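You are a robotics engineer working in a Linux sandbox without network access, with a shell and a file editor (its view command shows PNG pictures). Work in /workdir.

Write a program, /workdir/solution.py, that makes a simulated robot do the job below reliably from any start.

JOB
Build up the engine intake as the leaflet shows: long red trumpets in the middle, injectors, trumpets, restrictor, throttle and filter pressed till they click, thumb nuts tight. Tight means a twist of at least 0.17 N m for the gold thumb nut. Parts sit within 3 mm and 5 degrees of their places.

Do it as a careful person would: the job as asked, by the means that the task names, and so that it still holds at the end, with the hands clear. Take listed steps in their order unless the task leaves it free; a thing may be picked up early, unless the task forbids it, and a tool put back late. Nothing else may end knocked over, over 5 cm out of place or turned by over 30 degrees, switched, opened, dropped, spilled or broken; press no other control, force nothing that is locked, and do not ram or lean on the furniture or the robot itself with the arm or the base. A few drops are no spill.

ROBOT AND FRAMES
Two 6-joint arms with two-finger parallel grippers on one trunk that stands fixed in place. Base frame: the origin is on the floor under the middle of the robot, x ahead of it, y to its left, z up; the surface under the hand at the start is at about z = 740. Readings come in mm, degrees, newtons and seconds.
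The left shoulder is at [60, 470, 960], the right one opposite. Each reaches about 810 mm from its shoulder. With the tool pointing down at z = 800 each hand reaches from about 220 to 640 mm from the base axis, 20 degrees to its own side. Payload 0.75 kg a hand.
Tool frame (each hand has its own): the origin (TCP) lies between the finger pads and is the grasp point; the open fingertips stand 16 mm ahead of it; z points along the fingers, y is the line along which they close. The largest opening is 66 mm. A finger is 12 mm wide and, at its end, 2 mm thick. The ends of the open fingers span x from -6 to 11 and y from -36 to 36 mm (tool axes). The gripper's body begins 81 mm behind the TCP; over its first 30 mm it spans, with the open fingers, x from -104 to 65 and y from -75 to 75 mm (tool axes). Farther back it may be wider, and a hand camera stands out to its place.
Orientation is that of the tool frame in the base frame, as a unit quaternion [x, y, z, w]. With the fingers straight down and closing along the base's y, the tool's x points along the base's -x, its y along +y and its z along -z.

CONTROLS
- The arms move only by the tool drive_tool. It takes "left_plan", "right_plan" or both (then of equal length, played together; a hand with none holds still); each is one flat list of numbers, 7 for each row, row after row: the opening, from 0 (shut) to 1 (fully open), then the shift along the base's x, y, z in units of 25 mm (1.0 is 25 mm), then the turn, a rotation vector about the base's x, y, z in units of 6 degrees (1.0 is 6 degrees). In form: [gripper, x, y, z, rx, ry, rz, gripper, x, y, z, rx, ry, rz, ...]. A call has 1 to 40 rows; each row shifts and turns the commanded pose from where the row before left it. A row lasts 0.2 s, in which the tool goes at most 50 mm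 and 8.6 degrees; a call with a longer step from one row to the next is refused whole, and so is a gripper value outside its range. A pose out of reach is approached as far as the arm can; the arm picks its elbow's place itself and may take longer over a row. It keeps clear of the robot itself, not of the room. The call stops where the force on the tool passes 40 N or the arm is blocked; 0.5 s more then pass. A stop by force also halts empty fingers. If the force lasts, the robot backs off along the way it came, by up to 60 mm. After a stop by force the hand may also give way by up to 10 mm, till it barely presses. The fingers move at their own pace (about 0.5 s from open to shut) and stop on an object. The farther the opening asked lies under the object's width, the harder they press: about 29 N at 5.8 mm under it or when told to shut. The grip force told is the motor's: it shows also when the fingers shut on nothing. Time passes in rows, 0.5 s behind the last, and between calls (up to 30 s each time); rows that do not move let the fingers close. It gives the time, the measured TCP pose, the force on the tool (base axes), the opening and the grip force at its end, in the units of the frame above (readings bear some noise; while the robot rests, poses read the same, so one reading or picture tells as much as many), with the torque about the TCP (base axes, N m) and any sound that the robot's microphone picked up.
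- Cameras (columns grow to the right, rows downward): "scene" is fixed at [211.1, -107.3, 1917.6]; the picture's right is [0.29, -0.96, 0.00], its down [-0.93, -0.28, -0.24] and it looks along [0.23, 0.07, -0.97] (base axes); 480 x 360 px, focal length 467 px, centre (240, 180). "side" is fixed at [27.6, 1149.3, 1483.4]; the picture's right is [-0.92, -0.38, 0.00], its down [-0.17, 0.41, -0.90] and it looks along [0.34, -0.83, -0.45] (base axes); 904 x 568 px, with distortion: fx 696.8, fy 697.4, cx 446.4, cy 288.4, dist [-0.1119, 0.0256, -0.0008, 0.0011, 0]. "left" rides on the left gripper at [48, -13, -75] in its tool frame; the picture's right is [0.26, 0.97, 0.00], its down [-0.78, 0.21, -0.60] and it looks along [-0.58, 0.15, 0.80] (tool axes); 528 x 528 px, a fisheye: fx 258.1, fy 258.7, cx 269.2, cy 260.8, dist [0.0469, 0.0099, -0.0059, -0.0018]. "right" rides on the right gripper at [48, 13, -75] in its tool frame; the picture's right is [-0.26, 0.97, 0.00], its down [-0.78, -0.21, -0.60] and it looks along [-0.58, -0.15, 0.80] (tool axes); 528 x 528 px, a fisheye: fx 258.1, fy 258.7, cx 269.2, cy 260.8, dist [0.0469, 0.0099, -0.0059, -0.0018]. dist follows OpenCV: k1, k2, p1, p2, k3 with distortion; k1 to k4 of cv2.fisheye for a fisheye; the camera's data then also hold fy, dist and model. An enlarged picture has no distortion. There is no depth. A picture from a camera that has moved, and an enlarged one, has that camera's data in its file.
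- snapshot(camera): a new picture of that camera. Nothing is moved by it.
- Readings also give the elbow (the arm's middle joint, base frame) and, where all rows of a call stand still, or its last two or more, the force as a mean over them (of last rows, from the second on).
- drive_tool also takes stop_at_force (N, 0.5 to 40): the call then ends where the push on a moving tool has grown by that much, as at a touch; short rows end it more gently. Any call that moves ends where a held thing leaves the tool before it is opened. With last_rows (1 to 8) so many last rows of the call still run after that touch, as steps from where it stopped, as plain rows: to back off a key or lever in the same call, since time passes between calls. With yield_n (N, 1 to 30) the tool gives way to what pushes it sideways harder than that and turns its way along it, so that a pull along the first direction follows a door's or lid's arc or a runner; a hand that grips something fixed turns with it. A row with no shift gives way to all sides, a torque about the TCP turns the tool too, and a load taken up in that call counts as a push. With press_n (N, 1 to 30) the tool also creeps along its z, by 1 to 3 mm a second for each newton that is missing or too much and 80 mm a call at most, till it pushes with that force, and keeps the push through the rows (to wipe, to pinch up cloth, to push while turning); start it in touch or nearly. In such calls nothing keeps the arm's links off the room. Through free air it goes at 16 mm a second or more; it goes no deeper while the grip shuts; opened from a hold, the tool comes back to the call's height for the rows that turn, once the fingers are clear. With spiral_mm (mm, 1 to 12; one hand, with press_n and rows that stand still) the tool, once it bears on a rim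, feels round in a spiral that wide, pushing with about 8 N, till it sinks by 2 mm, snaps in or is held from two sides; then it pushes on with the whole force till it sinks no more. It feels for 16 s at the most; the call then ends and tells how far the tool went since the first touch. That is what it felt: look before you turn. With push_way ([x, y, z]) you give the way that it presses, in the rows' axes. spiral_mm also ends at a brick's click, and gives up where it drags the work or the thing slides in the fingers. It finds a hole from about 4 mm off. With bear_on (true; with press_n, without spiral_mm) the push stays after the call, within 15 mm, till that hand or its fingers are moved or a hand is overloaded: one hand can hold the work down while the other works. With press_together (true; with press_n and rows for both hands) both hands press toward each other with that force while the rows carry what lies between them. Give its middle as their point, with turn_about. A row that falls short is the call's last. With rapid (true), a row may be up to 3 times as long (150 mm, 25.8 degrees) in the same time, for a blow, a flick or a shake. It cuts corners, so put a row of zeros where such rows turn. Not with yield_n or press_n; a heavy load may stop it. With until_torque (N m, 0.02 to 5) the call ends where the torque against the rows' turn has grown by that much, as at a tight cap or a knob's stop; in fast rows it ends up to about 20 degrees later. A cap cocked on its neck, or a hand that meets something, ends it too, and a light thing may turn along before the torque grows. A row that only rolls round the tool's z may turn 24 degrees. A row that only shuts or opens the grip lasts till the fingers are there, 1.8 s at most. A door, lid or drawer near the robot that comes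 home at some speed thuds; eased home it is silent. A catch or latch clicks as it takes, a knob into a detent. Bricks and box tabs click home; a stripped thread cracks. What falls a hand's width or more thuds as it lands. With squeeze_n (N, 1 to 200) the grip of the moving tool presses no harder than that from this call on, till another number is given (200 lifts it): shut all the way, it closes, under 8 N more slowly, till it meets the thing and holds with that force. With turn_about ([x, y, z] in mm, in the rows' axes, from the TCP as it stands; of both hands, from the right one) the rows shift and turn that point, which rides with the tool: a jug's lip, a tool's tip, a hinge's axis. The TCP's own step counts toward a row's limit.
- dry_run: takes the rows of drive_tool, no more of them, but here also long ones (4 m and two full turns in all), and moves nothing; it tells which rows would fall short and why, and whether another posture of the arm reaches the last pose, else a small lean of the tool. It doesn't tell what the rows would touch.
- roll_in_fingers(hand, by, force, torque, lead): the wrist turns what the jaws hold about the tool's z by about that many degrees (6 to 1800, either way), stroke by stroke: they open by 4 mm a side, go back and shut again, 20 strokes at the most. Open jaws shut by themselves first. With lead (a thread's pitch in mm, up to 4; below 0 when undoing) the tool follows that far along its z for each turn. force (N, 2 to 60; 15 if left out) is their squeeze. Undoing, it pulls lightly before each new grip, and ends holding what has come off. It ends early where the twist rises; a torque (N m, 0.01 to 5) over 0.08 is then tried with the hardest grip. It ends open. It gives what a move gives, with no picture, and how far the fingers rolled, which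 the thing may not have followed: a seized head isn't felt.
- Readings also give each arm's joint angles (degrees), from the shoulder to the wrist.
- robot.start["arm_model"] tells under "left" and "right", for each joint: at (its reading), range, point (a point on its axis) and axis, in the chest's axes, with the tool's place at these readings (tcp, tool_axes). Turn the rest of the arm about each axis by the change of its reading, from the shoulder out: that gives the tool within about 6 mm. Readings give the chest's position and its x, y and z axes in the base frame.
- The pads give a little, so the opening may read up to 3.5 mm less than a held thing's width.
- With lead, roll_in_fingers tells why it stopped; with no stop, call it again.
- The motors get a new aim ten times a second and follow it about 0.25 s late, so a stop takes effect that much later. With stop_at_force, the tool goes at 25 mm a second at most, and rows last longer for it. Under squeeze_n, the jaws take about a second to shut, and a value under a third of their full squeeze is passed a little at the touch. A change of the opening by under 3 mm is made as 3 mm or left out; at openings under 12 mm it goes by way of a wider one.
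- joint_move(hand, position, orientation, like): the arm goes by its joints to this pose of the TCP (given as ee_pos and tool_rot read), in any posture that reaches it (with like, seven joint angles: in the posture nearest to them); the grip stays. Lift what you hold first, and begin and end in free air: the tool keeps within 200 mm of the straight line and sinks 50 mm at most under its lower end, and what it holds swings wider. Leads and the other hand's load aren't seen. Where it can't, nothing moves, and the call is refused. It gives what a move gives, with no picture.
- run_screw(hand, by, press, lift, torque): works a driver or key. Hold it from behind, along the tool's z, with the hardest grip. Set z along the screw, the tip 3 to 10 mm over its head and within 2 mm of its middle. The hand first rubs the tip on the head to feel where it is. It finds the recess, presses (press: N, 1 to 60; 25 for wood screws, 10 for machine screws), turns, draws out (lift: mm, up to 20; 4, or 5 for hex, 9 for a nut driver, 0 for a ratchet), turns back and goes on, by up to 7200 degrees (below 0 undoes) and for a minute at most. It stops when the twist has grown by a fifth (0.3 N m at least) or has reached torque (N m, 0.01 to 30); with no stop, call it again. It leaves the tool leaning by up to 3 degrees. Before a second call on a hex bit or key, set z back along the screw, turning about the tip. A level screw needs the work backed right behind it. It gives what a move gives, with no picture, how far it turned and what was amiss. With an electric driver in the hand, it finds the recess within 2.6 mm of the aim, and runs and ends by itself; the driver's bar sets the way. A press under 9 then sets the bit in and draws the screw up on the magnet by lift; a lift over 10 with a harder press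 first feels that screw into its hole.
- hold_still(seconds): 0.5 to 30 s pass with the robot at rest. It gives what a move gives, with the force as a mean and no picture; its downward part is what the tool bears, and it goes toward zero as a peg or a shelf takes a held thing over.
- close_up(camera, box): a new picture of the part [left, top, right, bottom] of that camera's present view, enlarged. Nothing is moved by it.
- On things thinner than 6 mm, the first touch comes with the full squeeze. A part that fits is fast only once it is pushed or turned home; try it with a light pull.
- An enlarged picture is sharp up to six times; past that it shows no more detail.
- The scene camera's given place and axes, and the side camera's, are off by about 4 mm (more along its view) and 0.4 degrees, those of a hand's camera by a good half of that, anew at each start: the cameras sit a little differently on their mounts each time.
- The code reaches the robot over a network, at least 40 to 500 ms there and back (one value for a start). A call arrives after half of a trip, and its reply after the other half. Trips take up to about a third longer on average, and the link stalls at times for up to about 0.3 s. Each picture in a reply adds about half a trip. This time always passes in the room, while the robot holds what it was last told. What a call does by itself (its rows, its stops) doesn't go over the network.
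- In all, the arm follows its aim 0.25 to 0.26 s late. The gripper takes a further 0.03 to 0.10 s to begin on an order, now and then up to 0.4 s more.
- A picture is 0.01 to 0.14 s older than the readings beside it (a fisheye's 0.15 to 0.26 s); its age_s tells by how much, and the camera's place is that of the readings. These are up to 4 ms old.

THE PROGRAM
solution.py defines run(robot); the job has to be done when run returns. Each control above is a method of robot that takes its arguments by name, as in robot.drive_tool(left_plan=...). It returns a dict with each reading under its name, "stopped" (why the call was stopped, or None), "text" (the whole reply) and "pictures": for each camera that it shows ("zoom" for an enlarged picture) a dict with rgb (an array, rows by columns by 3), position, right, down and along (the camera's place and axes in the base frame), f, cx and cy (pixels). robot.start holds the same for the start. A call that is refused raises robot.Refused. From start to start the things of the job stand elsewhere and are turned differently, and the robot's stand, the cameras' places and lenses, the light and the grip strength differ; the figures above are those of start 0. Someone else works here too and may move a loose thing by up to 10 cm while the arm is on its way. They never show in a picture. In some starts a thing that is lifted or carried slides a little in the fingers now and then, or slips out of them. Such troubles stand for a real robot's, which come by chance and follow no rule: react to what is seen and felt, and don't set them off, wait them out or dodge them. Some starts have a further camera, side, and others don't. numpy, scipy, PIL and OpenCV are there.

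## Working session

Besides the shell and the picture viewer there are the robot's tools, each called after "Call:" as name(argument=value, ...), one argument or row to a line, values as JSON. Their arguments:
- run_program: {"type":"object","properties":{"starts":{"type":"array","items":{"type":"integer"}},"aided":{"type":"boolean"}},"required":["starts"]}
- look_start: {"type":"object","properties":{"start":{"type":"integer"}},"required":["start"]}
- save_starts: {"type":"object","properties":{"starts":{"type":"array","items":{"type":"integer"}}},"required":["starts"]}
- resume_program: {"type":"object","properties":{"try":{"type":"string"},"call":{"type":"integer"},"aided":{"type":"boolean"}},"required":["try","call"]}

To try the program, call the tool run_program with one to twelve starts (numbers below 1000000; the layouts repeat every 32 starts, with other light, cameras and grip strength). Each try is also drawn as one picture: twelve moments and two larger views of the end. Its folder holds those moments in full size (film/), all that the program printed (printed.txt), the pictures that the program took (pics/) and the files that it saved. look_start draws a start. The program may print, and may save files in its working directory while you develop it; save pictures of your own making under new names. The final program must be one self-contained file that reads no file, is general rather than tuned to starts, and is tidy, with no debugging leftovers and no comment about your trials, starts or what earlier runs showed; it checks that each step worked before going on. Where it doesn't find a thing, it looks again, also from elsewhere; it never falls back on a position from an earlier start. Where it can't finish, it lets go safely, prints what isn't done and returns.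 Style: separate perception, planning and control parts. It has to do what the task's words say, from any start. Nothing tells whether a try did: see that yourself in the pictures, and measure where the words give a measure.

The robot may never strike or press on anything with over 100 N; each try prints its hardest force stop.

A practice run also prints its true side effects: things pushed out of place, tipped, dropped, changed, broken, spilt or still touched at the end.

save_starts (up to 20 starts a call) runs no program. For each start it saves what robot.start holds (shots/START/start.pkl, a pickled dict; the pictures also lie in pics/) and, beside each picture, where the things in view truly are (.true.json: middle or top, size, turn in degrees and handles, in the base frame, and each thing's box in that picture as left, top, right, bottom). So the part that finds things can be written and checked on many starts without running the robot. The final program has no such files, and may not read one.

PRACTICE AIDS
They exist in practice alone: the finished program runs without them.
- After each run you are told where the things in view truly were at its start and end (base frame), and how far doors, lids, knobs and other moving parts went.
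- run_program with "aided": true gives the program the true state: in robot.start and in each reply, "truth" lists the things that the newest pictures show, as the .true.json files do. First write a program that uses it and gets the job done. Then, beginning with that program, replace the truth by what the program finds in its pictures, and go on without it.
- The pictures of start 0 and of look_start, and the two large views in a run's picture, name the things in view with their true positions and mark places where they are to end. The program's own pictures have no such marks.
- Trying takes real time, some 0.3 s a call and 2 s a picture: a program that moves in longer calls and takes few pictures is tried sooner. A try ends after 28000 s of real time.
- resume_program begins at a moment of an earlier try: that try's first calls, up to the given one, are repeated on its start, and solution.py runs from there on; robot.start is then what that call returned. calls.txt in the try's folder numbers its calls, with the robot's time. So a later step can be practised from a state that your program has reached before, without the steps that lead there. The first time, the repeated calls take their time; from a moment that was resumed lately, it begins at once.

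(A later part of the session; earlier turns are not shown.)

```bash
cd /workdir; cat src/e_survey.py src/ee_bench.py
```

```text
# ======================================================================================
# Perception: the table as the scene camera shows it
# ======================================================================================
WORK_AREA = np.array([[200.0, -600.0], [820.0, 600.0]])
LOOKING_DOWN = np.array([[0.0, -1.0, 0.0], [-1.0, 0.0, 0.0], [0.0, 0.0, -1.0]])


def painted(rgb, paint):
    """Which pixels have a hue in the given range and at least the given saturation."""
    hue, saturation, _ = cv2.split(cv2.cvtColor(rgb.astype(np.float32) / 255, cv2.COLOR_RGB2HSV))
    return ((hue - paint[0]) % 360 <= paint[1] - paint[0]) & (saturation >= paint[2])


def matched(image, stencil):
    """How well a stencil matches an image when it is centred on each pixel."""
    return cv2.filter2D(np.float32(image), -1, np.float32(stencil), borderType=cv2.BORDER_CONSTANT)


def plan_view(tiles, mm_per_pixel=0.8):
    """Joins enlarged pictures of one camera into a picture that looks straight down."""
    T = pose(LOOKING_DOWN, tiles[0].T[:3, 3])
    focal = (T[2, 3] - TABLE_Z) / mm_per_pixel
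    spanned = apply(inv(T), [(*corner, TABLE_Z + z) for corner in WORK_AREA for z in (0, 80)])
    spanned = spanned[:, :2] / spanned[:, 2:] * focal
    width, height = np.ptp(spanned, axis=0).astype(int) // 2 * 2
    view = View(np.zeros((height, width, 3), np.uint8), T, (focal, focal), -spanned.min(0))
    for tile in tiles:
        warp = tile.matrix() @ tile.T[:3, :3].T @ LOOKING_DOWN @ np.linalg.inv(view.matrix())
        warped = lambda image, how: cv2.warpPerspective(image, warp, (width, height), flags=how | cv2.WARP_INVERSE_MAP)
        inside = warped(np.pad(np.ones(tile.size[::-1] - 4, np.uint8), 2), cv2.INTER_NEAREST) > 0
        view.rgb[inside] = warped(tile.rgb, cv2.INTER_CUBIC)[inside]
    return view


class Survey:
    """Finds things that stand on the table in a picture that looks straight down."""

    def __init__(self, view):
        self.view = view
        self.field = view.field(2.0)[::2, ::2]
        self.colours = cv2.GaussianBlur(view.rgb, (0, 0), 0.8)[::2, ::2]
        red, green, blue = cv2.split(cv2.GaussianBlur(view.rgb, (0, 0), 1.2).astype(np.float32) + 1)
        greenness = (2 * green - red - blue) / (red + green + blue)
        self.greenness = greenness / np.median(greenness[green > 1])
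        top = cv2.morphologyEx(np.uint8(self.greenness[::2, ::2] > 0.6), cv2.MORPH_OPEN, np.ones((9, 9), np.uint8))
        outline = max(cv2.findContours(top, cv2.RETR_EXTERNAL, cv2.CHAIN_APPROX_SIMPLE)[0], key=cv2.contourArea)
        self.table = cv2.fillConvexPoly(np.zeros_like(top), cv2.convexHull(outline), 1)

    def on_table(self, cell, height=0.0):
        """The point at a height above the table that shows in a cell."""
        ray = LOOKING_DOWN @ np.r_[(2 * np.array(cell) - self.view.centre) / self.view.focal, 1]
        return self.view.T[:3, 3] + ray * (self.view.T[2, 3] - TABLE_Z - height)

    def table_top(self):
        corners = np.array([self.on_table(cell)[:2] for cell in cv2.convexHull(cv2.findNonZero(self.table))[:, 0]])
        return Slab(corners[ConvexHull(corners).vertices], -1000, 3000)

    def clear_of(self, bodies):
        """Which cells show the table and none of the bodies."""
        clear = self.table.copy()
        for body in bodies:
            for corners in body.corners():
                cv2.fillConvexPoly(clear, cv2.convexHull((self.view.project(corners) / 2).astype(np.int32)), 0)
        return clear

    def stencil(self, kind, yaw):
        """The edges of the kind's face, as they would show in the field, and the area within them."""
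        below = upright(*self.view.T[:2, 3], TABLE_Z, yaw)
        points, tangents = (np.vstack(a) for a in zip(*[e for s in kind.solids for e in s.edges(1000 * UP, 1.4)]))
        level = np.abs(points[:, 2] - kind.face) < 1
        cells = np.round((self.view.project(apply(below, points[level])) - self.view.centre) / 2).astype(int)
        along = tangents[level] @ below[:3, :3].T @ LOOKING_DOWN
        half = np.abs(cells).max(0)
        edges, area = np.zeros(2 * half[::-1] + 1, np.complex64), np.zeros(2 * half[::-1] + 1, np.float32)
        np.add.at(edges, tuple((cells + half).T[::-1]), (along[:, 1] - 1j * along[:, 0]) ** 2 / len(cells))
        cv2.fillConvexPoly(area, cv2.convexHull((cells + half).astype(np.int32)), 1)
        return edges, area / area.sum()

    def guesses(self, kind, known, most):
        """The poses at which the kind's face fits best."""
        yaws = DEG * np.array(range(-90, 90, 3) if kind.period == np.pi else range(-8, 9, 2) if kind is JIG else [0])
        colour = None if kind.paint is None else painted(self.colours, kind.paint)
        scores = []
        for yaw in yaws:
            edges, area = self.stencil(kind, yaw)
            score = matched(self.field.real, edges.real) + matched(self.field.imag, edges.imag)
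            scores.append(score if colour is None else score * np.minimum(matched(colour, area) * 3, 1))
        score, turn = np.max(scores, 0) * self.clear_of(known), np.argmax(scores, 0)
        for _ in range(most):
            row, column = np.unravel_index(score.argmax(), score.shape)
            if score[row, column] < 0.08:
                break
            yield upright(*self.on_table((column, row), kind.face)[:2], TABLE_Z, yaws[turn[row, column]])
            cv2.circle(score, (int(column), int(row)), int(kind.high[0]), 0, -1)

    def ground(self, cell, known):
        """The height above the table of what would show in a cell."""
        heights = np.arange(200.0, 0, -1)
        ray = np.array([self.on_table(cell, height) for height in heights])
        return max(heights[np.min([body.distance(ray, 1.0) for body in known], 0) < 0], default=0.0)

    def patches(self, kind, known):
        """Where a thing would rest to give a patch of its colour or, if it has none, of any but the table's."""
        shown = self.greenness[::2, ::2] < 0.6 if kind.paint is None else painted(self.colours, kind.paint)
        beneath = () if kind.paint is None else (JIG, RACK) if kind is INJECTOR else (JIG,)
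        shown = np.uint8(shown) & self.clear_of([thing for thing in known if thing.kind not in beneath])
        shown = cv2.morphologyEx(shown, cv2.MORPH_OPEN, np.ones((3, 3), np.uint8))
        _, _, sizes, middles = cv2.connectedComponentsWithStats(shown)
        shares = sizes[1:, cv2.CC_STAT_AREA] * 1.6 ** 2 / (2 * kind.high[0] * kind.height)
        for k in [k for k in np.argsort(np.abs(np.log(shares))) if 0.2 < shares[k] < 4][:4]:
            level = self.ground(middles[k + 1], known)
            yield np.r_[self.on_table(middles[k + 1], level + min(kind.height / 2, kind.high[0]))[:2], TABLE_Z + level]

    def toppled(self, kind, known):
        """Fits of a kind that lies or stands on its head."""
        postures = [pose(rot_z(yaw)) @ kind.lying for yaw in np.arange(0, 360, 20) * DEG]
        if kind not in (PILLAR, INJECTOR):
            postures.append(kind.flipped)
        for point in self.patches(kind, known):
            guesses = [shifted(T, point) for T in postures]
            rough = best(fit_resting(self.view, kind, T, (4, 4, 1), 1, known, True, 2) for T in guesses)
            fit = fit_any_spin(self.view, kind, rough.T, (1.5, 1.5, 1), 1, known)
            yield Fit(fit.T, fit.support * (0.88 if fit.T[2, 2] < -0.7 else 1.15))

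    def find(self, kind, known, count, astray=False, phantoms=()):
        """Up to `count` things of a kind that are not among the known ones; only those astray may have toppled.
        A find counts for less where phantoms, finds that came to nothing, were before."""
        sigma = spread((2, 2, 0.5), (0, 0, 1.5 if kind.high[1] > 100 else 0))
        guesses = free_slots(known) if kind is INJECTOR else list(self.guesses(kind, known, count + 3))
        if astray and kind.lying is not None and kind is not INJECTOR:
            guesses += [pose(p=point) for point in self.patches(kind, known)]
        fits = [EdgeFitter(self.view, kind.solids, guess, sigma, hiders=known).run(1) for guess in guesses]
        if astray and kind.lying is not None:
            fits += self.toppled(kind, known)
        trust = lambda fit: fit.support * 0.8 ** sum(map(Thing(kind, fit.T).coincides, phantoms))
        found = []
        for fit in sorted(fits, key=trust, reverse=True):
            thing = Thing(kind, fit.T, astray)
            new = all(length(thing.middle - other.middle) > 1.5 * kind.high[0] for other in found)
            if new and len(found) < count and trust(fit) > 0.3:
                found.append(Thing(kind, best_turn(self.view, kind, fit.T, []), astray) if kind is THROTTLE else thing)
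        return found

    def shows(self, thing, others):
        """Whether a thing is still where it was."""
        return fit_resting(self.view, thing.kind, thing.T, (2.5, 2.5, 0.5), 0.3, others, tries=2).support > 0.3

    def find_leaflet(self, jig):
        """The leaflet is fitted to the border of the green table top, so that its print doesn't count."""
        grey = np.clip((self.greenness - 0.45) * 400, 0, 120) + 60
        view = View(np.dstack([grey] * 3).astype(np.uint8), self.view.T, self.view.focal, self.view.centre)
        shown = lambda points: (points[:, 0] < WORK_AREA[1, 0] - 10) & (points[:, 2] < TABLE_Z + 150)
        guess = jig.T @ pose(p=(150, 0, 0))
        fit = EdgeFitter(view, LEAFLET.solids, guess, spread((35, 35, 0.5), (0, 0, 7)), keep=shown).run(6)
        return Thing(LEAFLET, fit.T)


# ======================================================================================
# Perception: what is where
# ======================================================================================
LOOSE_KINDS = (RAIL, RACK, COVER, INJECTOR, SHORT, LONG, RESTRICTOR, NUT, FILTER, THROTTLE, PILLAR)
SEEN, SURE = 0.36, 0.5   # the support of a fit that counts, and of one that needs no second look


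def squashed(kind, across, share):
    """The solids of a kind, narrowed in one direction to a share of their width."""
    return [Laid(solid, pose(np.eye(3) - max(1 - share, 0) * np.outer(across, across))) for solid in kind.solids]


def best_fit(fit_near, guess):
    """Fits a thing near a guess; where that is poor, also near the outcome of a wider search."""
    fit = fit_near(guess, 1)
    return fit if fit.support > SURE else best([fit, fit_near(fit_near(guess, 3).T, 1)])


class Bench:
    """What is known of the things on the table, and the looks that keep it up to date."""

    def __init__(self, robot):
        self.robot = robot
        self.things, self.phantoms, self.jig, self.table = [], [], None, None

    def others(self, *left_out):
        return [thing for thing in self.things if thing not in left_out]

    def loose(self, kind):
        return [thing for thing in self.things if thing.kind is kind and thing.seat is None]

    def occupant(self, seat):
        return next((thing for thing in self.things if thing.seat is seat), None)

    def scene_view(self):
        whole = View.of(self.robot.start["pictures"]["scene"])
        tile = whole.size / 3 + 2
        area = whole.project([(x, y, TABLE_Z) for x in range(220, 800, 20) for y in range(-540, 541, 20)])
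        tiles = []
        for corner in itertools.product(*[np.linspace(0, size - side, 3) for size, side in zip(whole.size, tile)]):
            if ((area > corner) & (area < corner + tile)).all(1).any():
                box = [float(v) for v in (*corner, *(corner + tile))]
                tiles.append(View.of(self.robot.close_up(camera="scene", box=box)["pictures"]["zoom"]))
        return plan_view(tiles)

    def missing(self, kind):
        return kind.count - sum(thing.kind is kind for thing in self.things)

    def forget(self, thing):
        self.things = self.others(thing)
        if thing.astray:
            self.phantoms.append(thing)

    def survey(self):
        """Brings what is known up to date by the scene camera. The arms have to be out of the way."""
        survey = Survey(self.scene_view())
        self.things = [thing for thing in self.things
                       if thing.kind not in LOOSE_KINDS or thing.seat or survey.shows(thing, self.others(thing))]
        self.add_missing(survey)

    def survey_from(self, arm):
        """Looks for what is missing with a hand's camera."""
        camera = arm.calibration.camera(arm.q)
        self.add_missing(Survey(plan_view([arm.look(apply(camera, (0, 0, 100)), 64)[0]])))

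    def add_missing(self, survey):
        astray = self.jig is not None
        if self.jig is None:
            self.jig = next(iter(survey.find(JIG, [], 1)), None)
            if self.jig is None:
                return
            self.table = survey.table_top()
            self.things = [self.jig, survey.find_leaflet(self.jig), Thing(STAND, upright(0, 0, TABLE_Z))]
        for kind in LOOSE_KINDS:
            if self.missing(kind):
                self.things += survey.find(kind, self.things, self.missing(kind), astray, self.phantoms)

    def sight_jig(self, arm, shift, turn_deg):
        """Learns from a look at the jig where the hand truly is."""
        view, q = arm.look()
        tool = arm.calibration.tool(q)
        hiders = [fingers(tool, arm.opening)] + self.others(self.jig)
        fit = EdgeFitter(view, JIG.solids, self.jig.T, spread(shift, turn_deg), tool, hiders, step=2.0).run(5)
        if fit.support > SEEN:
            arm.calibration.learn(q, fit, self.jig.T)

    def look_at(self, arm, thing, margin, around=None):
        """A picture of a thing that the hand is above, or of a spot on it, and the bodies that may hide it."""
        if around is None:
            around, margin = thing.middle, length(thing.kind.high - thing.kind.low) / 2 + margin
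        view, q = arm.look(around, margin)
        return view, [fingers(arm.calibration.tool(q), arm.opening)] + self.others(thing)

    def inspect(self, arm, thing, shift, tilt_deg, around=None):
        """Fits a thing that the hand is above. Against the table, the throttle's knob is looked for all round."""
        view, hiders = self.look_at(arm, thing, 2.5 * shift if around is None else 45, around)
        fit = fit_any_spin if thing.kind is THROTTLE and thing.T[2, 3] < TABLE_Z + 5 else fit_resting
        return fit(view, thing.kind, thing.T, (shift, shift, 2), tilt_deg, hiders)

    def check_loose(self, arm, thing):
        """Looks where a thing is that the hand is about to take and, if it is astray, which end is which."""
        kind = thing.kind
        if thing.astray and kind.lying is not None:
            view, hiders = self.look_at(arm, thing, 12)
            one_way = kind is PILLAR or kind is INJECTOR and standing(thing.T)
            guesses = [thing.T] if one_way else [thing.T, thing.T @ kind.flipped]
            fit = best(fit_any_spin(view, kind, T, (4, 4, 2), 1, hiders) for T in guesses)
        else:
            fit = self.inspect(arm, thing, 4, 0.3)
        if fit.support < SEEN:
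            self.forget(thing)
            raise Mishap(f"the {kind.name} is not where it was")
        thing.T, thing.astray = fit.T, False

    def find_load(self, arm):
        """Looks how the load lies in the fingers; tells whether it shows there."""
        kind = arm.load.kind

        def fit_near(guess, doubt):
            view, q = arm.look(apply(arm.tool @ guess, kind.middle), length(kind.high - kind.low) / 2 + 6 * doubt)
            tool = arm.calibration.tool(q)
            solids = squashed(kind, guess[1, :3], (arm.opening + 0.8) / arm.grip.width) if kind.soft else kind.solids
            hiders = [fingers(tool, arm.opening)] + self.others(arm.load)
            fit = EdgeFitter(view, solids, tool @ guess, spread((2, 1, 2), (1.5, 3, spin_doubt(kind))) * doubt,
                             pivot=tool @ pose(rot_y(np.arctan2(guess[0, 2], guess[2, 2])), PINCH), hiders=hiders).run()
            return Fit(inv(tool) @ best_turn(view, kind, fit.T, hiders, SPIN_SEARCH), fit.support)

        fit = best_fit(fit_near, arm.in_tool)
        if fit.support > SEEN:
            arm.in_tool, arm.load.T = fit.T, arm.tool @ fit.T
        return fit.support > SEEN

    def check_load(self, arm):
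        if not self.find_load(arm):
            raise Mishap(f"the {arm.load.kind.name} doesn't show in the fingers")

    def find_seat(self, arm, seat):
        """Where a seat is, after a look at the part that takes it."""
        goal = self.jig.T @ seat.T
        for host in (thing for thing in self.things if thing.kind is seat.host):
            mouth = (0, 0, host.kind.height)
            fit = self.inspect(arm, host, 1.5, 0.3, apply(host.T, mouth))
            if fit.support > SEEN:
                goal = shifted(goal, apply(fit.T, mouth) - apply(self.jig.T @ host.seat.T, mouth))
        return goal

    def check_seated(self, arm, part):
        """Looks at a part that was set on the jig; returns how far it stands above its seat. One that
        fails this twice running counts as loose again."""
        goal = self.jig.T @ part.seat.T
        for doubt in (1, 2):
            fit = self.inspect(arm, part, 1.2 * doubt, 0.6 * doubt)
            off = inv(goal) @ fit.T
            there = length(off[:2, 3]) < 3.5 and off[2, 3] < part.seat.rest + 3.5 and tilt_of(off) < 4 * DEG
            if there and fit.support > SEEN:
                part.T, part.astray = upright(*fit.T[:3, 3], yaw_of(fit.T)), False
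                return off[2, 3]
        if part.astray and not part.clicked:
            part.seat = None
        part.astray = True
        raise Mishap(f"the {part.kind.name} isn't in its place")
```

```bash
cd /workdir; cat src/d_vision.py src/b_solids.py
```

```text
# ======================================================================================
# Perception: pictures and the fitting of shapes to their edges
# ======================================================================================
class View:
    """A picture with its lens; T is the camera's pose."""

    def __init__(self, rgb, T, focal, centre, fisheye=None):
        self.rgb, self.T, self.fisheye = rgb, T, fisheye
        self.focal, self.centre = np.array(focal, float), np.array(centre, float)
        self.size = np.array(rgb.shape[1::-1])
        self._slopes, self._fields = None, {}

    @classmethod
    def of(cls, picture):
        """The view of a picture as the robot gives it."""
        axes = Rotation.from_matrix(np.c_[picture["right"], picture["down"], picture["along"]]).as_matrix()
        fisheye = np.array(picture["dist"]) if picture.get("model") == "fisheye" else None
        centre = np.array([picture["cx"], picture["cy"]]) - (0.5 if fisheye is None else 0.0)
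        focal = picture["f"], picture.get("fy", picture["f"])
        return cls(picture["rgb"], pose(axes, picture["position"]), focal, centre, fisheye)

    def shrunk(self, factor):
        size = np.round(self.size * factor).astype(int)
        scale = size / self.size
        return View(cv2.resize(self.rgb, tuple(size), interpolation=cv2.INTER_AREA), self.T, self.focal * scale,
                    (self.centre + 0.5) * scale - 0.5, self.fisheye)

    def matrix(self):
        return np.array([[self.focal[0], 0, self.centre[0]], [0, self.focal[1], self.centre[1]], [0, 0, 1]])

    def pixels(self, P):
        """Where points in the camera's frame show."""
        if self.fisheye is None:
            return P[..., :2] / np.maximum(P[..., 2:], 1e-3) * self.focal + self.centre
        r = length(P[..., :2]) + 1e-9
        angle = np.minimum(np.arctan2(r, P[..., 2]), 1.4)
        bent = angle * np.polyval(np.r_[self.fisheye[::-1], 1], angle ** 2)
        return P[..., :2] * (bent / r)[..., None] * self.focal + self.centre

    def project(self, points):
        return self.pixels(apply(inv(self.T), points))

    def contains(self, uv, margin=5):
        inside = ((uv > margin) & (uv < self.size - 1 - margin)).all(-1)
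        if self.fisheye is not None:
            inside &= length((uv - self.centre) / self.focal) < 1.11
        return inside

    def sampled(self, image, uv):
        u, v = np.clip(np.round(uv).astype(int), 0, self.size - 1).T
        return image[v, u]

    def slopes(self):
        """The gradient of the light along u and along v, and the gain that makes it a contrast."""
        if self._slopes is None:
            light = cv2.GaussianBlur(((self.rgb.astype(np.float32) + 6) / 128) ** 2.2, (0, 0), 0.8)
            level = cv2.GaussianBlur(light.mean(2), (0, 0), 3.0)[..., None]
            grey = light.mean(2, keepdims=True)
            light = grey + 1.4 * (light - grey)
            self._slopes = [cv2.Scharr(light, cv2.CV_32F, 1 - k, k) / 32 for k in (0, 1)] + [58 * level ** -0.7]
        return self._slopes

    def field(self, blur):
        """Edge strength (0 to 1) times exp(2i * the direction of the edge's normal)."""
        if 0 not in self._fields:
            du, dv, gain = self.slopes()
            du, dv = du * gain, dv * gain
            uu, vv, uv = (du * du).mean(2), (dv * dv).mean(2), (du * dv).mean(2)
            self._fields[0] = np.dstack([uu - vv, 2 * uv]) / (uu + vv + EDGE_CONTRAST ** 2)[..., None]
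        if blur not in self._fields:
            self._fields[blur] = cv2.GaussianBlur(self._fields[0], (0, 0), blur)
        return self._fields[blur].view(np.complex64)[..., 0]


EDGE_CONTRAST, SPIN_SEARCH = 3.0, 24 * DEG
SIGHT_STEPS = np.r_[0.8, 1.6, np.arange(2.5, 30, 1.6), np.arange(30, 200, 3.0)]


def unhidden(points, eye, bodies):
    """Which points can be seen from the eye."""
    rays = eye - points
    far = length(rays)
    way = points[:, None] + (rays / far[:, None])[:, None] * np.minimum(SIGHT_STEPS, far[:, None] - 5)[..., None]
    seen = np.ones(len(points), bool)
    for body in bodies:
        if seen.any():
            seen[seen] = body.distance(way[seen], 0.0).min(1) > -0.25
    return seen


class Fit:
    """A shape fitted to a picture. T is its pose, support the share of its edges that lie on
    edges of the picture, and info the inverse covariance of T in the frame of the search."""

    def __init__(self, T, support=0.0, info=np.zeros((6, 6)), twist=np.zeros(6)):
        self.T, self.support, self.info, self.twist = T, support, info, twist


class EdgeFitter:
    """Finds the pose of solids near a guess. The pose may differ from the guess by a twist in
    the frame `pivot`, with the standard deviations `sigma`."""

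    def __init__(self, view, solids, guess, sigma, pivot=None, hiders=(), step=None, keep=None):
        self.view, self.solids, self.guess, self.sigma = view, solids, guess, np.maximum(sigma, 1e-6)
        self.pivot = guess if pivot is None else pivot
        self.hiders, self.keep = list(hiders), keep
        self.step = step or 3.5 * length(view.T[:3, 3] - guess[:3, 3]) / view.focal[0]

    def pose_at(self, twist):
        return self.pivot @ nudge(twist) @ inv(self.pivot) @ self.guess

    def sample(self, twist):
        """Picks the edge points that show at this twist; tells whether there are enough."""
        T, eye = self.pose_at(twist), self.view.T[:3, 3]
        found = [e for solid in self.solids for e in solid.edges(apply(inv(T), eye), self.step)]
        points, tangents = (np.vstack(part) for part in zip(*found))
        world = apply(T, points)
        shown = self.view.contains(self.view.project(world))
        if self.keep is not None:
            shown &= self.keep(world)
        shown[shown] = unhidden(world[shown], eye, self.hiders + [Body(self.solids, T)])
        self.points, self.tangents = points[shown], tangents[shown]
        return len(self.points) >= 8

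    def image(self, twist):
        """The pixels of the edge points, their normals, and the pixels' change per sigma."""
        to_camera = inv(self.view.T)
        local = apply(inv(self.pivot) @ self.guess, self.points)
        at = lambda t, P: self.view.pixels(apply(to_camera @ self.pivot @ nudge(t), P))
        uv = at(twist, local)
        along = at(twist, local + 0.1 * self.tangents @ (inv(self.pivot) @ self.guess)[:3, :3].T) - uv
        normals = np.c_[along[:, 1], -along[:, 0]] / (length(along)[:, None] + 1e-9)
        change = np.stack([(at(twist + 1e-3 * s, local) - uv) * 1e3 for s in np.diag(self.sigma)], -1)
        return uv, normals, change

    def candidates(self, twist, reach, blur, count):
        """The best-scoring twists on a grid; reach is in pixels, or None for the whole prior."""
        uv, normals, change = self.image(twist)
        thin = np.linspace(0, len(uv) - 1, min(len(uv), 260)).astype(int)
        uv, normals, change = uv[thin], normals[thin], change[thin]
        across = np.einsum("nk,nkj->nj", normals, change)
        ways = np.linalg.svd(across, full_matrices=False)[2]
        gains = ((across @ ways.T) ** 4).mean(0) ** 0.25
        spans = 2.6 * gains if reach is None else np.minimum(2.6 * gains, reach)
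        while np.prod(2 * np.floor(spans / (1.4 * blur) + 0.4) + 1) > 16000:
            blur = round(blur * 1.25, 1)
        counts = np.floor(spans / (1.4 * blur) + 0.4)
        ticks = [np.arange(-n, n + 1) * 1.4 * blur / g for n, g in zip(counts, gains + 1e-9)]
        grid = np.stack(np.meshgrid(*ticks), -1).reshape(-1, 6) @ ways
        grid = grid[length(grid + twist / self.sigma) < max(3.4, length(twist / self.sigma) + 0.1)]
        u, v = (np.clip((uv[:, k] + 0.5 + grid @ change[:, k].T).astype(int), 0, self.view.size[k] - 1) for k in (0, 1))
        turn = ((normals[:, 0] - 1j * normals[:, 1]) ** 2).astype(np.complex64)
        score = (self.view.field(blur)[v, u] @ turn).real / len(uv)
        score *= np.exp(-0.012 * ((grid + twist / self.sigma) ** 2).sum(1))
        best = []
        for _ in range(count):
            k = score.argmax()
            if np.isfinite(score[k]):
                best.append(twist + grid[k] * self.sigma)
                score[length((grid - grid[k]) @ ways.T * gains) < 2.5 * blur] = -np.inf
        return best, blur

    def offsets(self, uv, normals, window):
        """For each point the distance along its normal to the likeliest edge, and its weight."""
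        t = np.arange(-2.5 * window - 1, 2.5 * window + 1.01, 0.5)
        where = (uv[:, None] + t[:, None] * normals[:, None]).astype(np.float32)
        du, dv, gain = (cv2.remap(s, where, None, cv2.INTER_CUBIC) for s in self.view.slopes())
        across = length(du * normals[:, None, :1] + dv * normals[:, None, 1:]) / np.sqrt(3)
        along = length(du * normals[:, None, 1:] - dv * normals[:, None, :1]) / np.sqrt(3)
        middle = across[:, 1:-1]
        peak = (middle >= across[:, :-2]) & (middle > across[:, 2:]) & (middle > 1.8 * along[:, 1:-1])
        contrast = np.abs(middle * gain[:, 1:-1])
        strength = peak * contrast ** 2 / (contrast ** 2 + EDGE_CONTRAST ** 2)
        k = (strength * contrast ** 0.3 * np.exp(-0.5 * (t[1:-1] / window) ** 2)).argmax(1)
        rows = np.arange(len(uv))
        a, b, c = (across[rows, k + j] for j in range(3))
        return t[k + 1] + 0.25 * np.clip((a - c) / np.minimum(a - 2 * b + c, -1e-6), -1, 1), strength[rows, k]

    def polish(self, twist, windows):
        for window in windows:
            uv, normals, change = self.image(twist)
            gap, strength = self.offsets(uv, normals, window)
            J = np.einsum("nk,nkj->nj", normals, change)
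            now, move = twist / self.sigma, np.zeros(6)
            for _ in range(3):
                miss = gap - J @ move
                weight = strength / (1 + (miss / (0.6 * window)) ** 2) ** 2
                weight *= min(0.5, 120 / len(uv)) / window ** 2
                info = J.T @ (weight[:, None] * J)
                move = np.linalg.solve(info + np.eye(6), J.T @ (weight * gap) - now)
            twist = twist + move * self.sigma
        support = np.mean(strength * np.exp(-0.5 * (miss / 0.8) ** 2))
        return Fit(self.pose_at(twist), support, info / np.outer(self.sigma, self.sigma), twist)

    def run(self, tries=4):
        if not self.sample(np.zeros(6)):
            return Fit(self.guess)
        merit = lambda fit: fit.support * np.exp(-0.012 * length(fit.twist / self.sigma) ** 2)
        starts, first_blur = self.candidates(np.zeros(6), None, 1.5, tries)
        fits = []
        for twist in starts:
            blur = first_blur
            if not self.sample(twist):
                continue
            while blur > 1.5:
                (twist,), blur = self.candidates(twist, 1.3 * blur, max(1.5, round(blur / 2, 1)), 1)
            fits.append(self.polish(twist, (2.0, 1.5, 1.0)))
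        if not fits or not self.sample(max(fits, key=merit).twist):
            return Fit(self.guess)
        best = self.polish(max(fits, key=merit).twist, (1.0,))
        if tries > 1:
            _, ways = np.linalg.eigh(best.info * np.outer(self.sigma, self.sigma))
            across = np.einsum("nk,nkj->nj", *self.image(best.twist)[1:])
            for way in ways.T:
                size = 4.0 / (np.abs(across @ way).max() + 1e-9)
                for step in (-size, size) if size < 2.5 else ():
                    best = max(best, self.polish(best.twist + step * way * self.sigma, (2.0, 1.5, 1.0)), key=merit)
        return self.polish(best.twist, (1.0, 0.8)) if self.sample(best.twist) else Fit(self.guess)


def best_turn(view, kind, T, hiders, span=np.pi):
    """A pose turned about its axis, by up to `span`, to where the black lug on the round body of the kind
    meets the most edges and the least light. Other kinds keep their pose."""
    if kind not in (INJECTOR, THROTTLE):
        return T
    body, lug, *rest = kind.solids
    turns = np.arange(-round(span / (3 * DEG)), round(span / (3 * DEG)) + 1) * 3 * DEG
    edges, light = np.where(turns == 0, 1e-3, 0), np.full(len(turns), np.inf)
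    for k, turn in enumerate(turns):
        fitter = EdgeFitter(view, [lug, *rest], spun(T, turn), np.zeros(6), hiders=[Body([body], T), *hiders], step=1.0)
        if fitter.sample(np.zeros(6)):
            uv, normals, _ = fitter.image(np.zeros(6))
            directions = (normals[:, 0] - 1j * normals[:, 1]) ** 2
            edges[k] = (view.sampled(view.field(1.5), uv) @ directions).real / np.sqrt(len(uv))
            inside = 0.75 * fitter.points[lug.distance(fitter.points) < 0.1] + 0.125 * (lug.low + lug.high)
            if len(inside) > 12:
                light[k] = view.sampled(view.rgb, view.project(apply(fitter.guess, inside))).max(1).mean() + 5
    light[np.isinf(light)] = min(light.min(), 255)
    return spun(T, turns[np.argmax(edges / light * np.where(turns == 0, 1.15, 1))])


def spin_doubt(kind):
    """By how many degrees a thing may be turned about its axis from where it is thought to be."""
    return 5 if kind in (INJECTOR, THROTTLE, NUT) else 1.5 if kind.period else 0


def best(fits):
    return max(fits, key=lambda fit: fit.support, default=Fit(None))


def fit_resting(view, kind, guess, shift, tilt_deg, hiders, body_only=False, tries=4):
    """Fits a thing that stands or lies within about `shift` (x, y, z) of a guess."""
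    solids, spin = (kind.solids[:1], 0) if body_only else (kind.solids, spin_doubt(kind))
    turns = (tilt_deg, tilt_deg, spin) if abs(guess[2, 2]) > 0.7 else (spin, 4, 2 * shift[0])
    pivot = upright(*apply(guess, kind.middle), np.arctan2(guess[1, 2], guess[0, 2]))
    fit = EdgeFitter(view, solids, guess, spread(shift, turns), pivot, hiders).run(tries)
    return fit if body_only else Fit(best_turn(view, kind, fit.T, hiders, SPIN_SEARCH), fit.support)


def fit_any_spin(view, kind, guess, shift, tilt_deg, hiders):
    """Like fit_resting, for a thing that may be turned about its axis by any angle."""
    if kind in (INJECTOR, THROTTLE):
        guess = best_turn(view, kind, fit_resting(view, kind, guess, shift, tilt_deg, hiders, True).T, hiders)
    return fit_resting(view, kind, guess, shift, tilt_deg, hiders)


# ======================================================================================
# Shapes
# ======================================================================================
def line_samples(a, b, step):
    a, b = np.asarray(a, float), np.asarray(b, float)
    n = max(1, int(length(b - a) / step))
    t = (np.arange(n) + 0.5) / n
    return a + t[:, None] * (b - a), np.tile((b - a) / length(b - a), (n, 1))


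def ring_samples(x, y, z, radius, step):
    n = max(12, int(2 * np.pi * radius / step))
    a = np.arange(n) * 2 * np.pi / n
    return (np.c_[x + radius * np.cos(a), y + radius * np.sin(a), np.full(n, z)],
            np.c_[-np.sin(a), np.cos(a), np.zeros(n)])


class Round:
    """A turned solid. Its outer wall and its bore are lists of (radius, height) going up;
    rings are its circular edges that show well."""

    def __init__(self, wall, bore=None, rings=(), at=(0, 0), outline=True):
        self.wall = np.array(wall, float)
        self.bore = None if bore is None else np.array(bore, float)
        self.rings, self.at, self.outline = rings, np.array(at, float), outline
        reach = self.wall[:, 0].max()
        self.low = np.r_[self.at - reach, self.wall[0, 1]]
        self.high = np.r_[self.at + reach, self.wall[-1, 1]]

    def distance(self, P):
        """Roughly how far points lie outside the solid (negative inside)."""
        r, z = length(P[..., :2] - self.at), P[..., 2]
        side = r - np.interp(z, self.wall[:, 1], self.wall[:, 0])
        if self.bore is not None:
            side = np.maximum(side, np.interp(z, self.bore[:, 1], self.bore[:, 0]) - r)
        return box_distance(side, np.maximum(self.low[2] - z, z - self.high[2]))

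    def edges(self, eye, step):
        found = [ring_samples(*self.at, z, r, step) for r, z in self.rings]
        away = eye[:2] - self.at
        for (r0, z0), (r1, z1) in zip(self.wall, self.wall[1:]) if self.outline else ():
            if z1 - z0 < 2:
                continue
            graze = (r0 + (r1 - r0) * (eye[2] - z0) / (z1 - z0)) / max(length(away), 1e-6)
            for sign in (-1, 1) if abs(graze) < 0.95 else ():
                a = np.arctan2(away[1], away[0]) + sign * np.arccos(graze)
                out = np.array([np.cos(a), np.sin(a)])
                found.append(line_samples([*(self.at + r0 * out), z0], [*(self.at + r1 * out), z1], step))
        return found


class Knurl(Round):
    """A round solid with a hole and a fluted rim; the flutes show only in a fine picture."""

    def __init__(self, radius, depth, flutes, hole, z0, z1):
        super().__init__(cylinder(radius, z0, z1), cylinder(hole, z0, z1), [(hole, z1)], outline=False)
        self.radius, self.depth, self.flutes = radius, depth, flutes

    def distance(self, P):
        return super().distance(P) + self.depth * (length(P[..., :2]) > self.radius / 2)

    def edges(self, eye, step):
        depth, count = (self.depth, 7 * self.flutes) if step < 1.4 else (0.0, int(2 * np.pi * self.radius / step))
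        a = np.linspace(0, 2 * np.pi, count, endpoint=False)
        rim = lambda a: (self.radius + depth * np.cos(self.flutes * a))[:, None] * np.c_[np.cos(a), np.sin(a)]
        along = np.c_[rim(a + 1e-3) - rim(a), np.zeros(len(a))]
        return super().edges(eye, step) + [(np.c_[rim(a), np.full(len(a), z)], along / length(along)[:, None])
                                           for z in self.wall[:, 1]]


class Slab:
    """A prism over a convex outline (counter-clockwise), with round holes (x, y, radius).
    levels are the heights at which the outline shows as an edge."""

    def __init__(self, outline, z0, z1, holes=(), levels=None, sparse=1.0):
        self.outline, self.holes, self.sparse = np.array(outline, float), holes, sparse
        self.levels = (z1,) if levels is None else levels
        along = np.roll(self.outline, -1, 0) - self.outline
        self.normals = np.c_[along[:, 1], -along[:, 0]] / length(along)[:, None]
        self.offsets = (self.normals * self.outline).sum(1)
        self.low, self.high = np.r_[self.outline.min(0), z0], np.r_[self.outline.max(0), z1]

    def distance(self, P):
        side = (P[..., :2] @ self.normals.T - self.offsets).max(-1)
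        for x, y, r in self.holes:
            side = np.maximum(side, r - length(P[..., :2] - (x, y)))
        return box_distance(side, np.maximum(self.low[2] - P[..., 2], P[..., 2] - self.high[2]))

    def edges(self, eye, step):
        found = [ring_samples(x, y, self.high[2], r, step) for x, y, r in self.holes]
        for z in self.levels:
            for a, b in zip(self.outline, np.roll(self.outline, -1, 0)):
                found.append(line_samples([*a, z], [*b, z], step * self.sparse))
        return found


class Hull:
    """The convex hull of corners; lines are the pairs of corners that show as edges."""

    def __init__(self, corners, lines=(), sparse=1.0):
        self.corners, self.lines, self.sparse = np.array(corners, float), lines, sparse
        self.planes = np.unique(ConvexHull(self.corners).equations.round(6), axis=0)
        self.low, self.high = self.corners.min(0), self.corners.max(0)

    def distance(self, P):
        return (P @ self.planes[:, :3].T + self.planes[:, 3]).max(-1)

    def edges(self, eye, step):
        return [line_samples(self.corners[a], self.corners[b], step * self.sparse) for a, b in self.lines]


class Laid:
    """A solid at a pose of its own within a thing; the pose may also squash it."""

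    def __init__(self, solid, T):
        self.solid, self.T, self.back = solid, T, np.linalg.inv(T)
        corners = apply(T, box_corners(solid))
        self.low, self.high = corners.min(0), corners.max(0)

    def distance(self, P):
        return self.solid.distance(apply(self.back, P))

    def edges(self, eye, step):
        return [(apply(self.T, points), tangents @ self.T[:3, :3].T)
                for points, tangents in self.solid.edges(apply(self.back, eye), step)]


def box_corners(solid):
    return list(itertools.product(*zip(solid.low, solid.high)))


def box_distance(a, b):
    return np.hypot(np.maximum(a, 0), np.maximum(b, 0)) + np.minimum(np.maximum(a, b), 0)


def rectangle(x0, x1, y0, y1):
    return [(x0, y0), (x1, y0), (x1, y1), (x0, y1)]


def clipped(half_x, half_y, cut_x, cut_y):
    """A rectangle about the origin with its corners cut off."""
    half = [(half_x, cut_y - half_y), (half_x, half_y - cut_y), (half_x - cut_x, half_y), (cut_x - half_x, half_y)]
    return half + [(-x, -y) for x, y in half]


def cylinder(radius, z0, z1):
    return [(radius, z0), (radius, z1)]


class Body:
    """Solids at a pose."""

    def __init__(self, solids, T):
        self.solids, self.T = solids, T

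    def distance(self, points, within):
        """How far points lie outside the body; `within` for all that lie farther."""
        P = apply(inv(self.T), points)
        least = np.full(P.shape[:-1], float(within))
        for solid in self.solids:
            near = ((P > solid.low - within) & (P < solid.high + within)).all(-1)
            if near.any():
                least[near] = np.minimum(least[near], solid.distance(P[near]))
        return least

    def nears(self, point, distance):
        return self.distance(point[None], distance)[0] < distance

    def corners(self):
        """For each solid, points whose convex hull covers it."""
        return [apply(self.T, s.corners if isinstance(s, Hull) else box_corners(s)) for s in self.solids]
```

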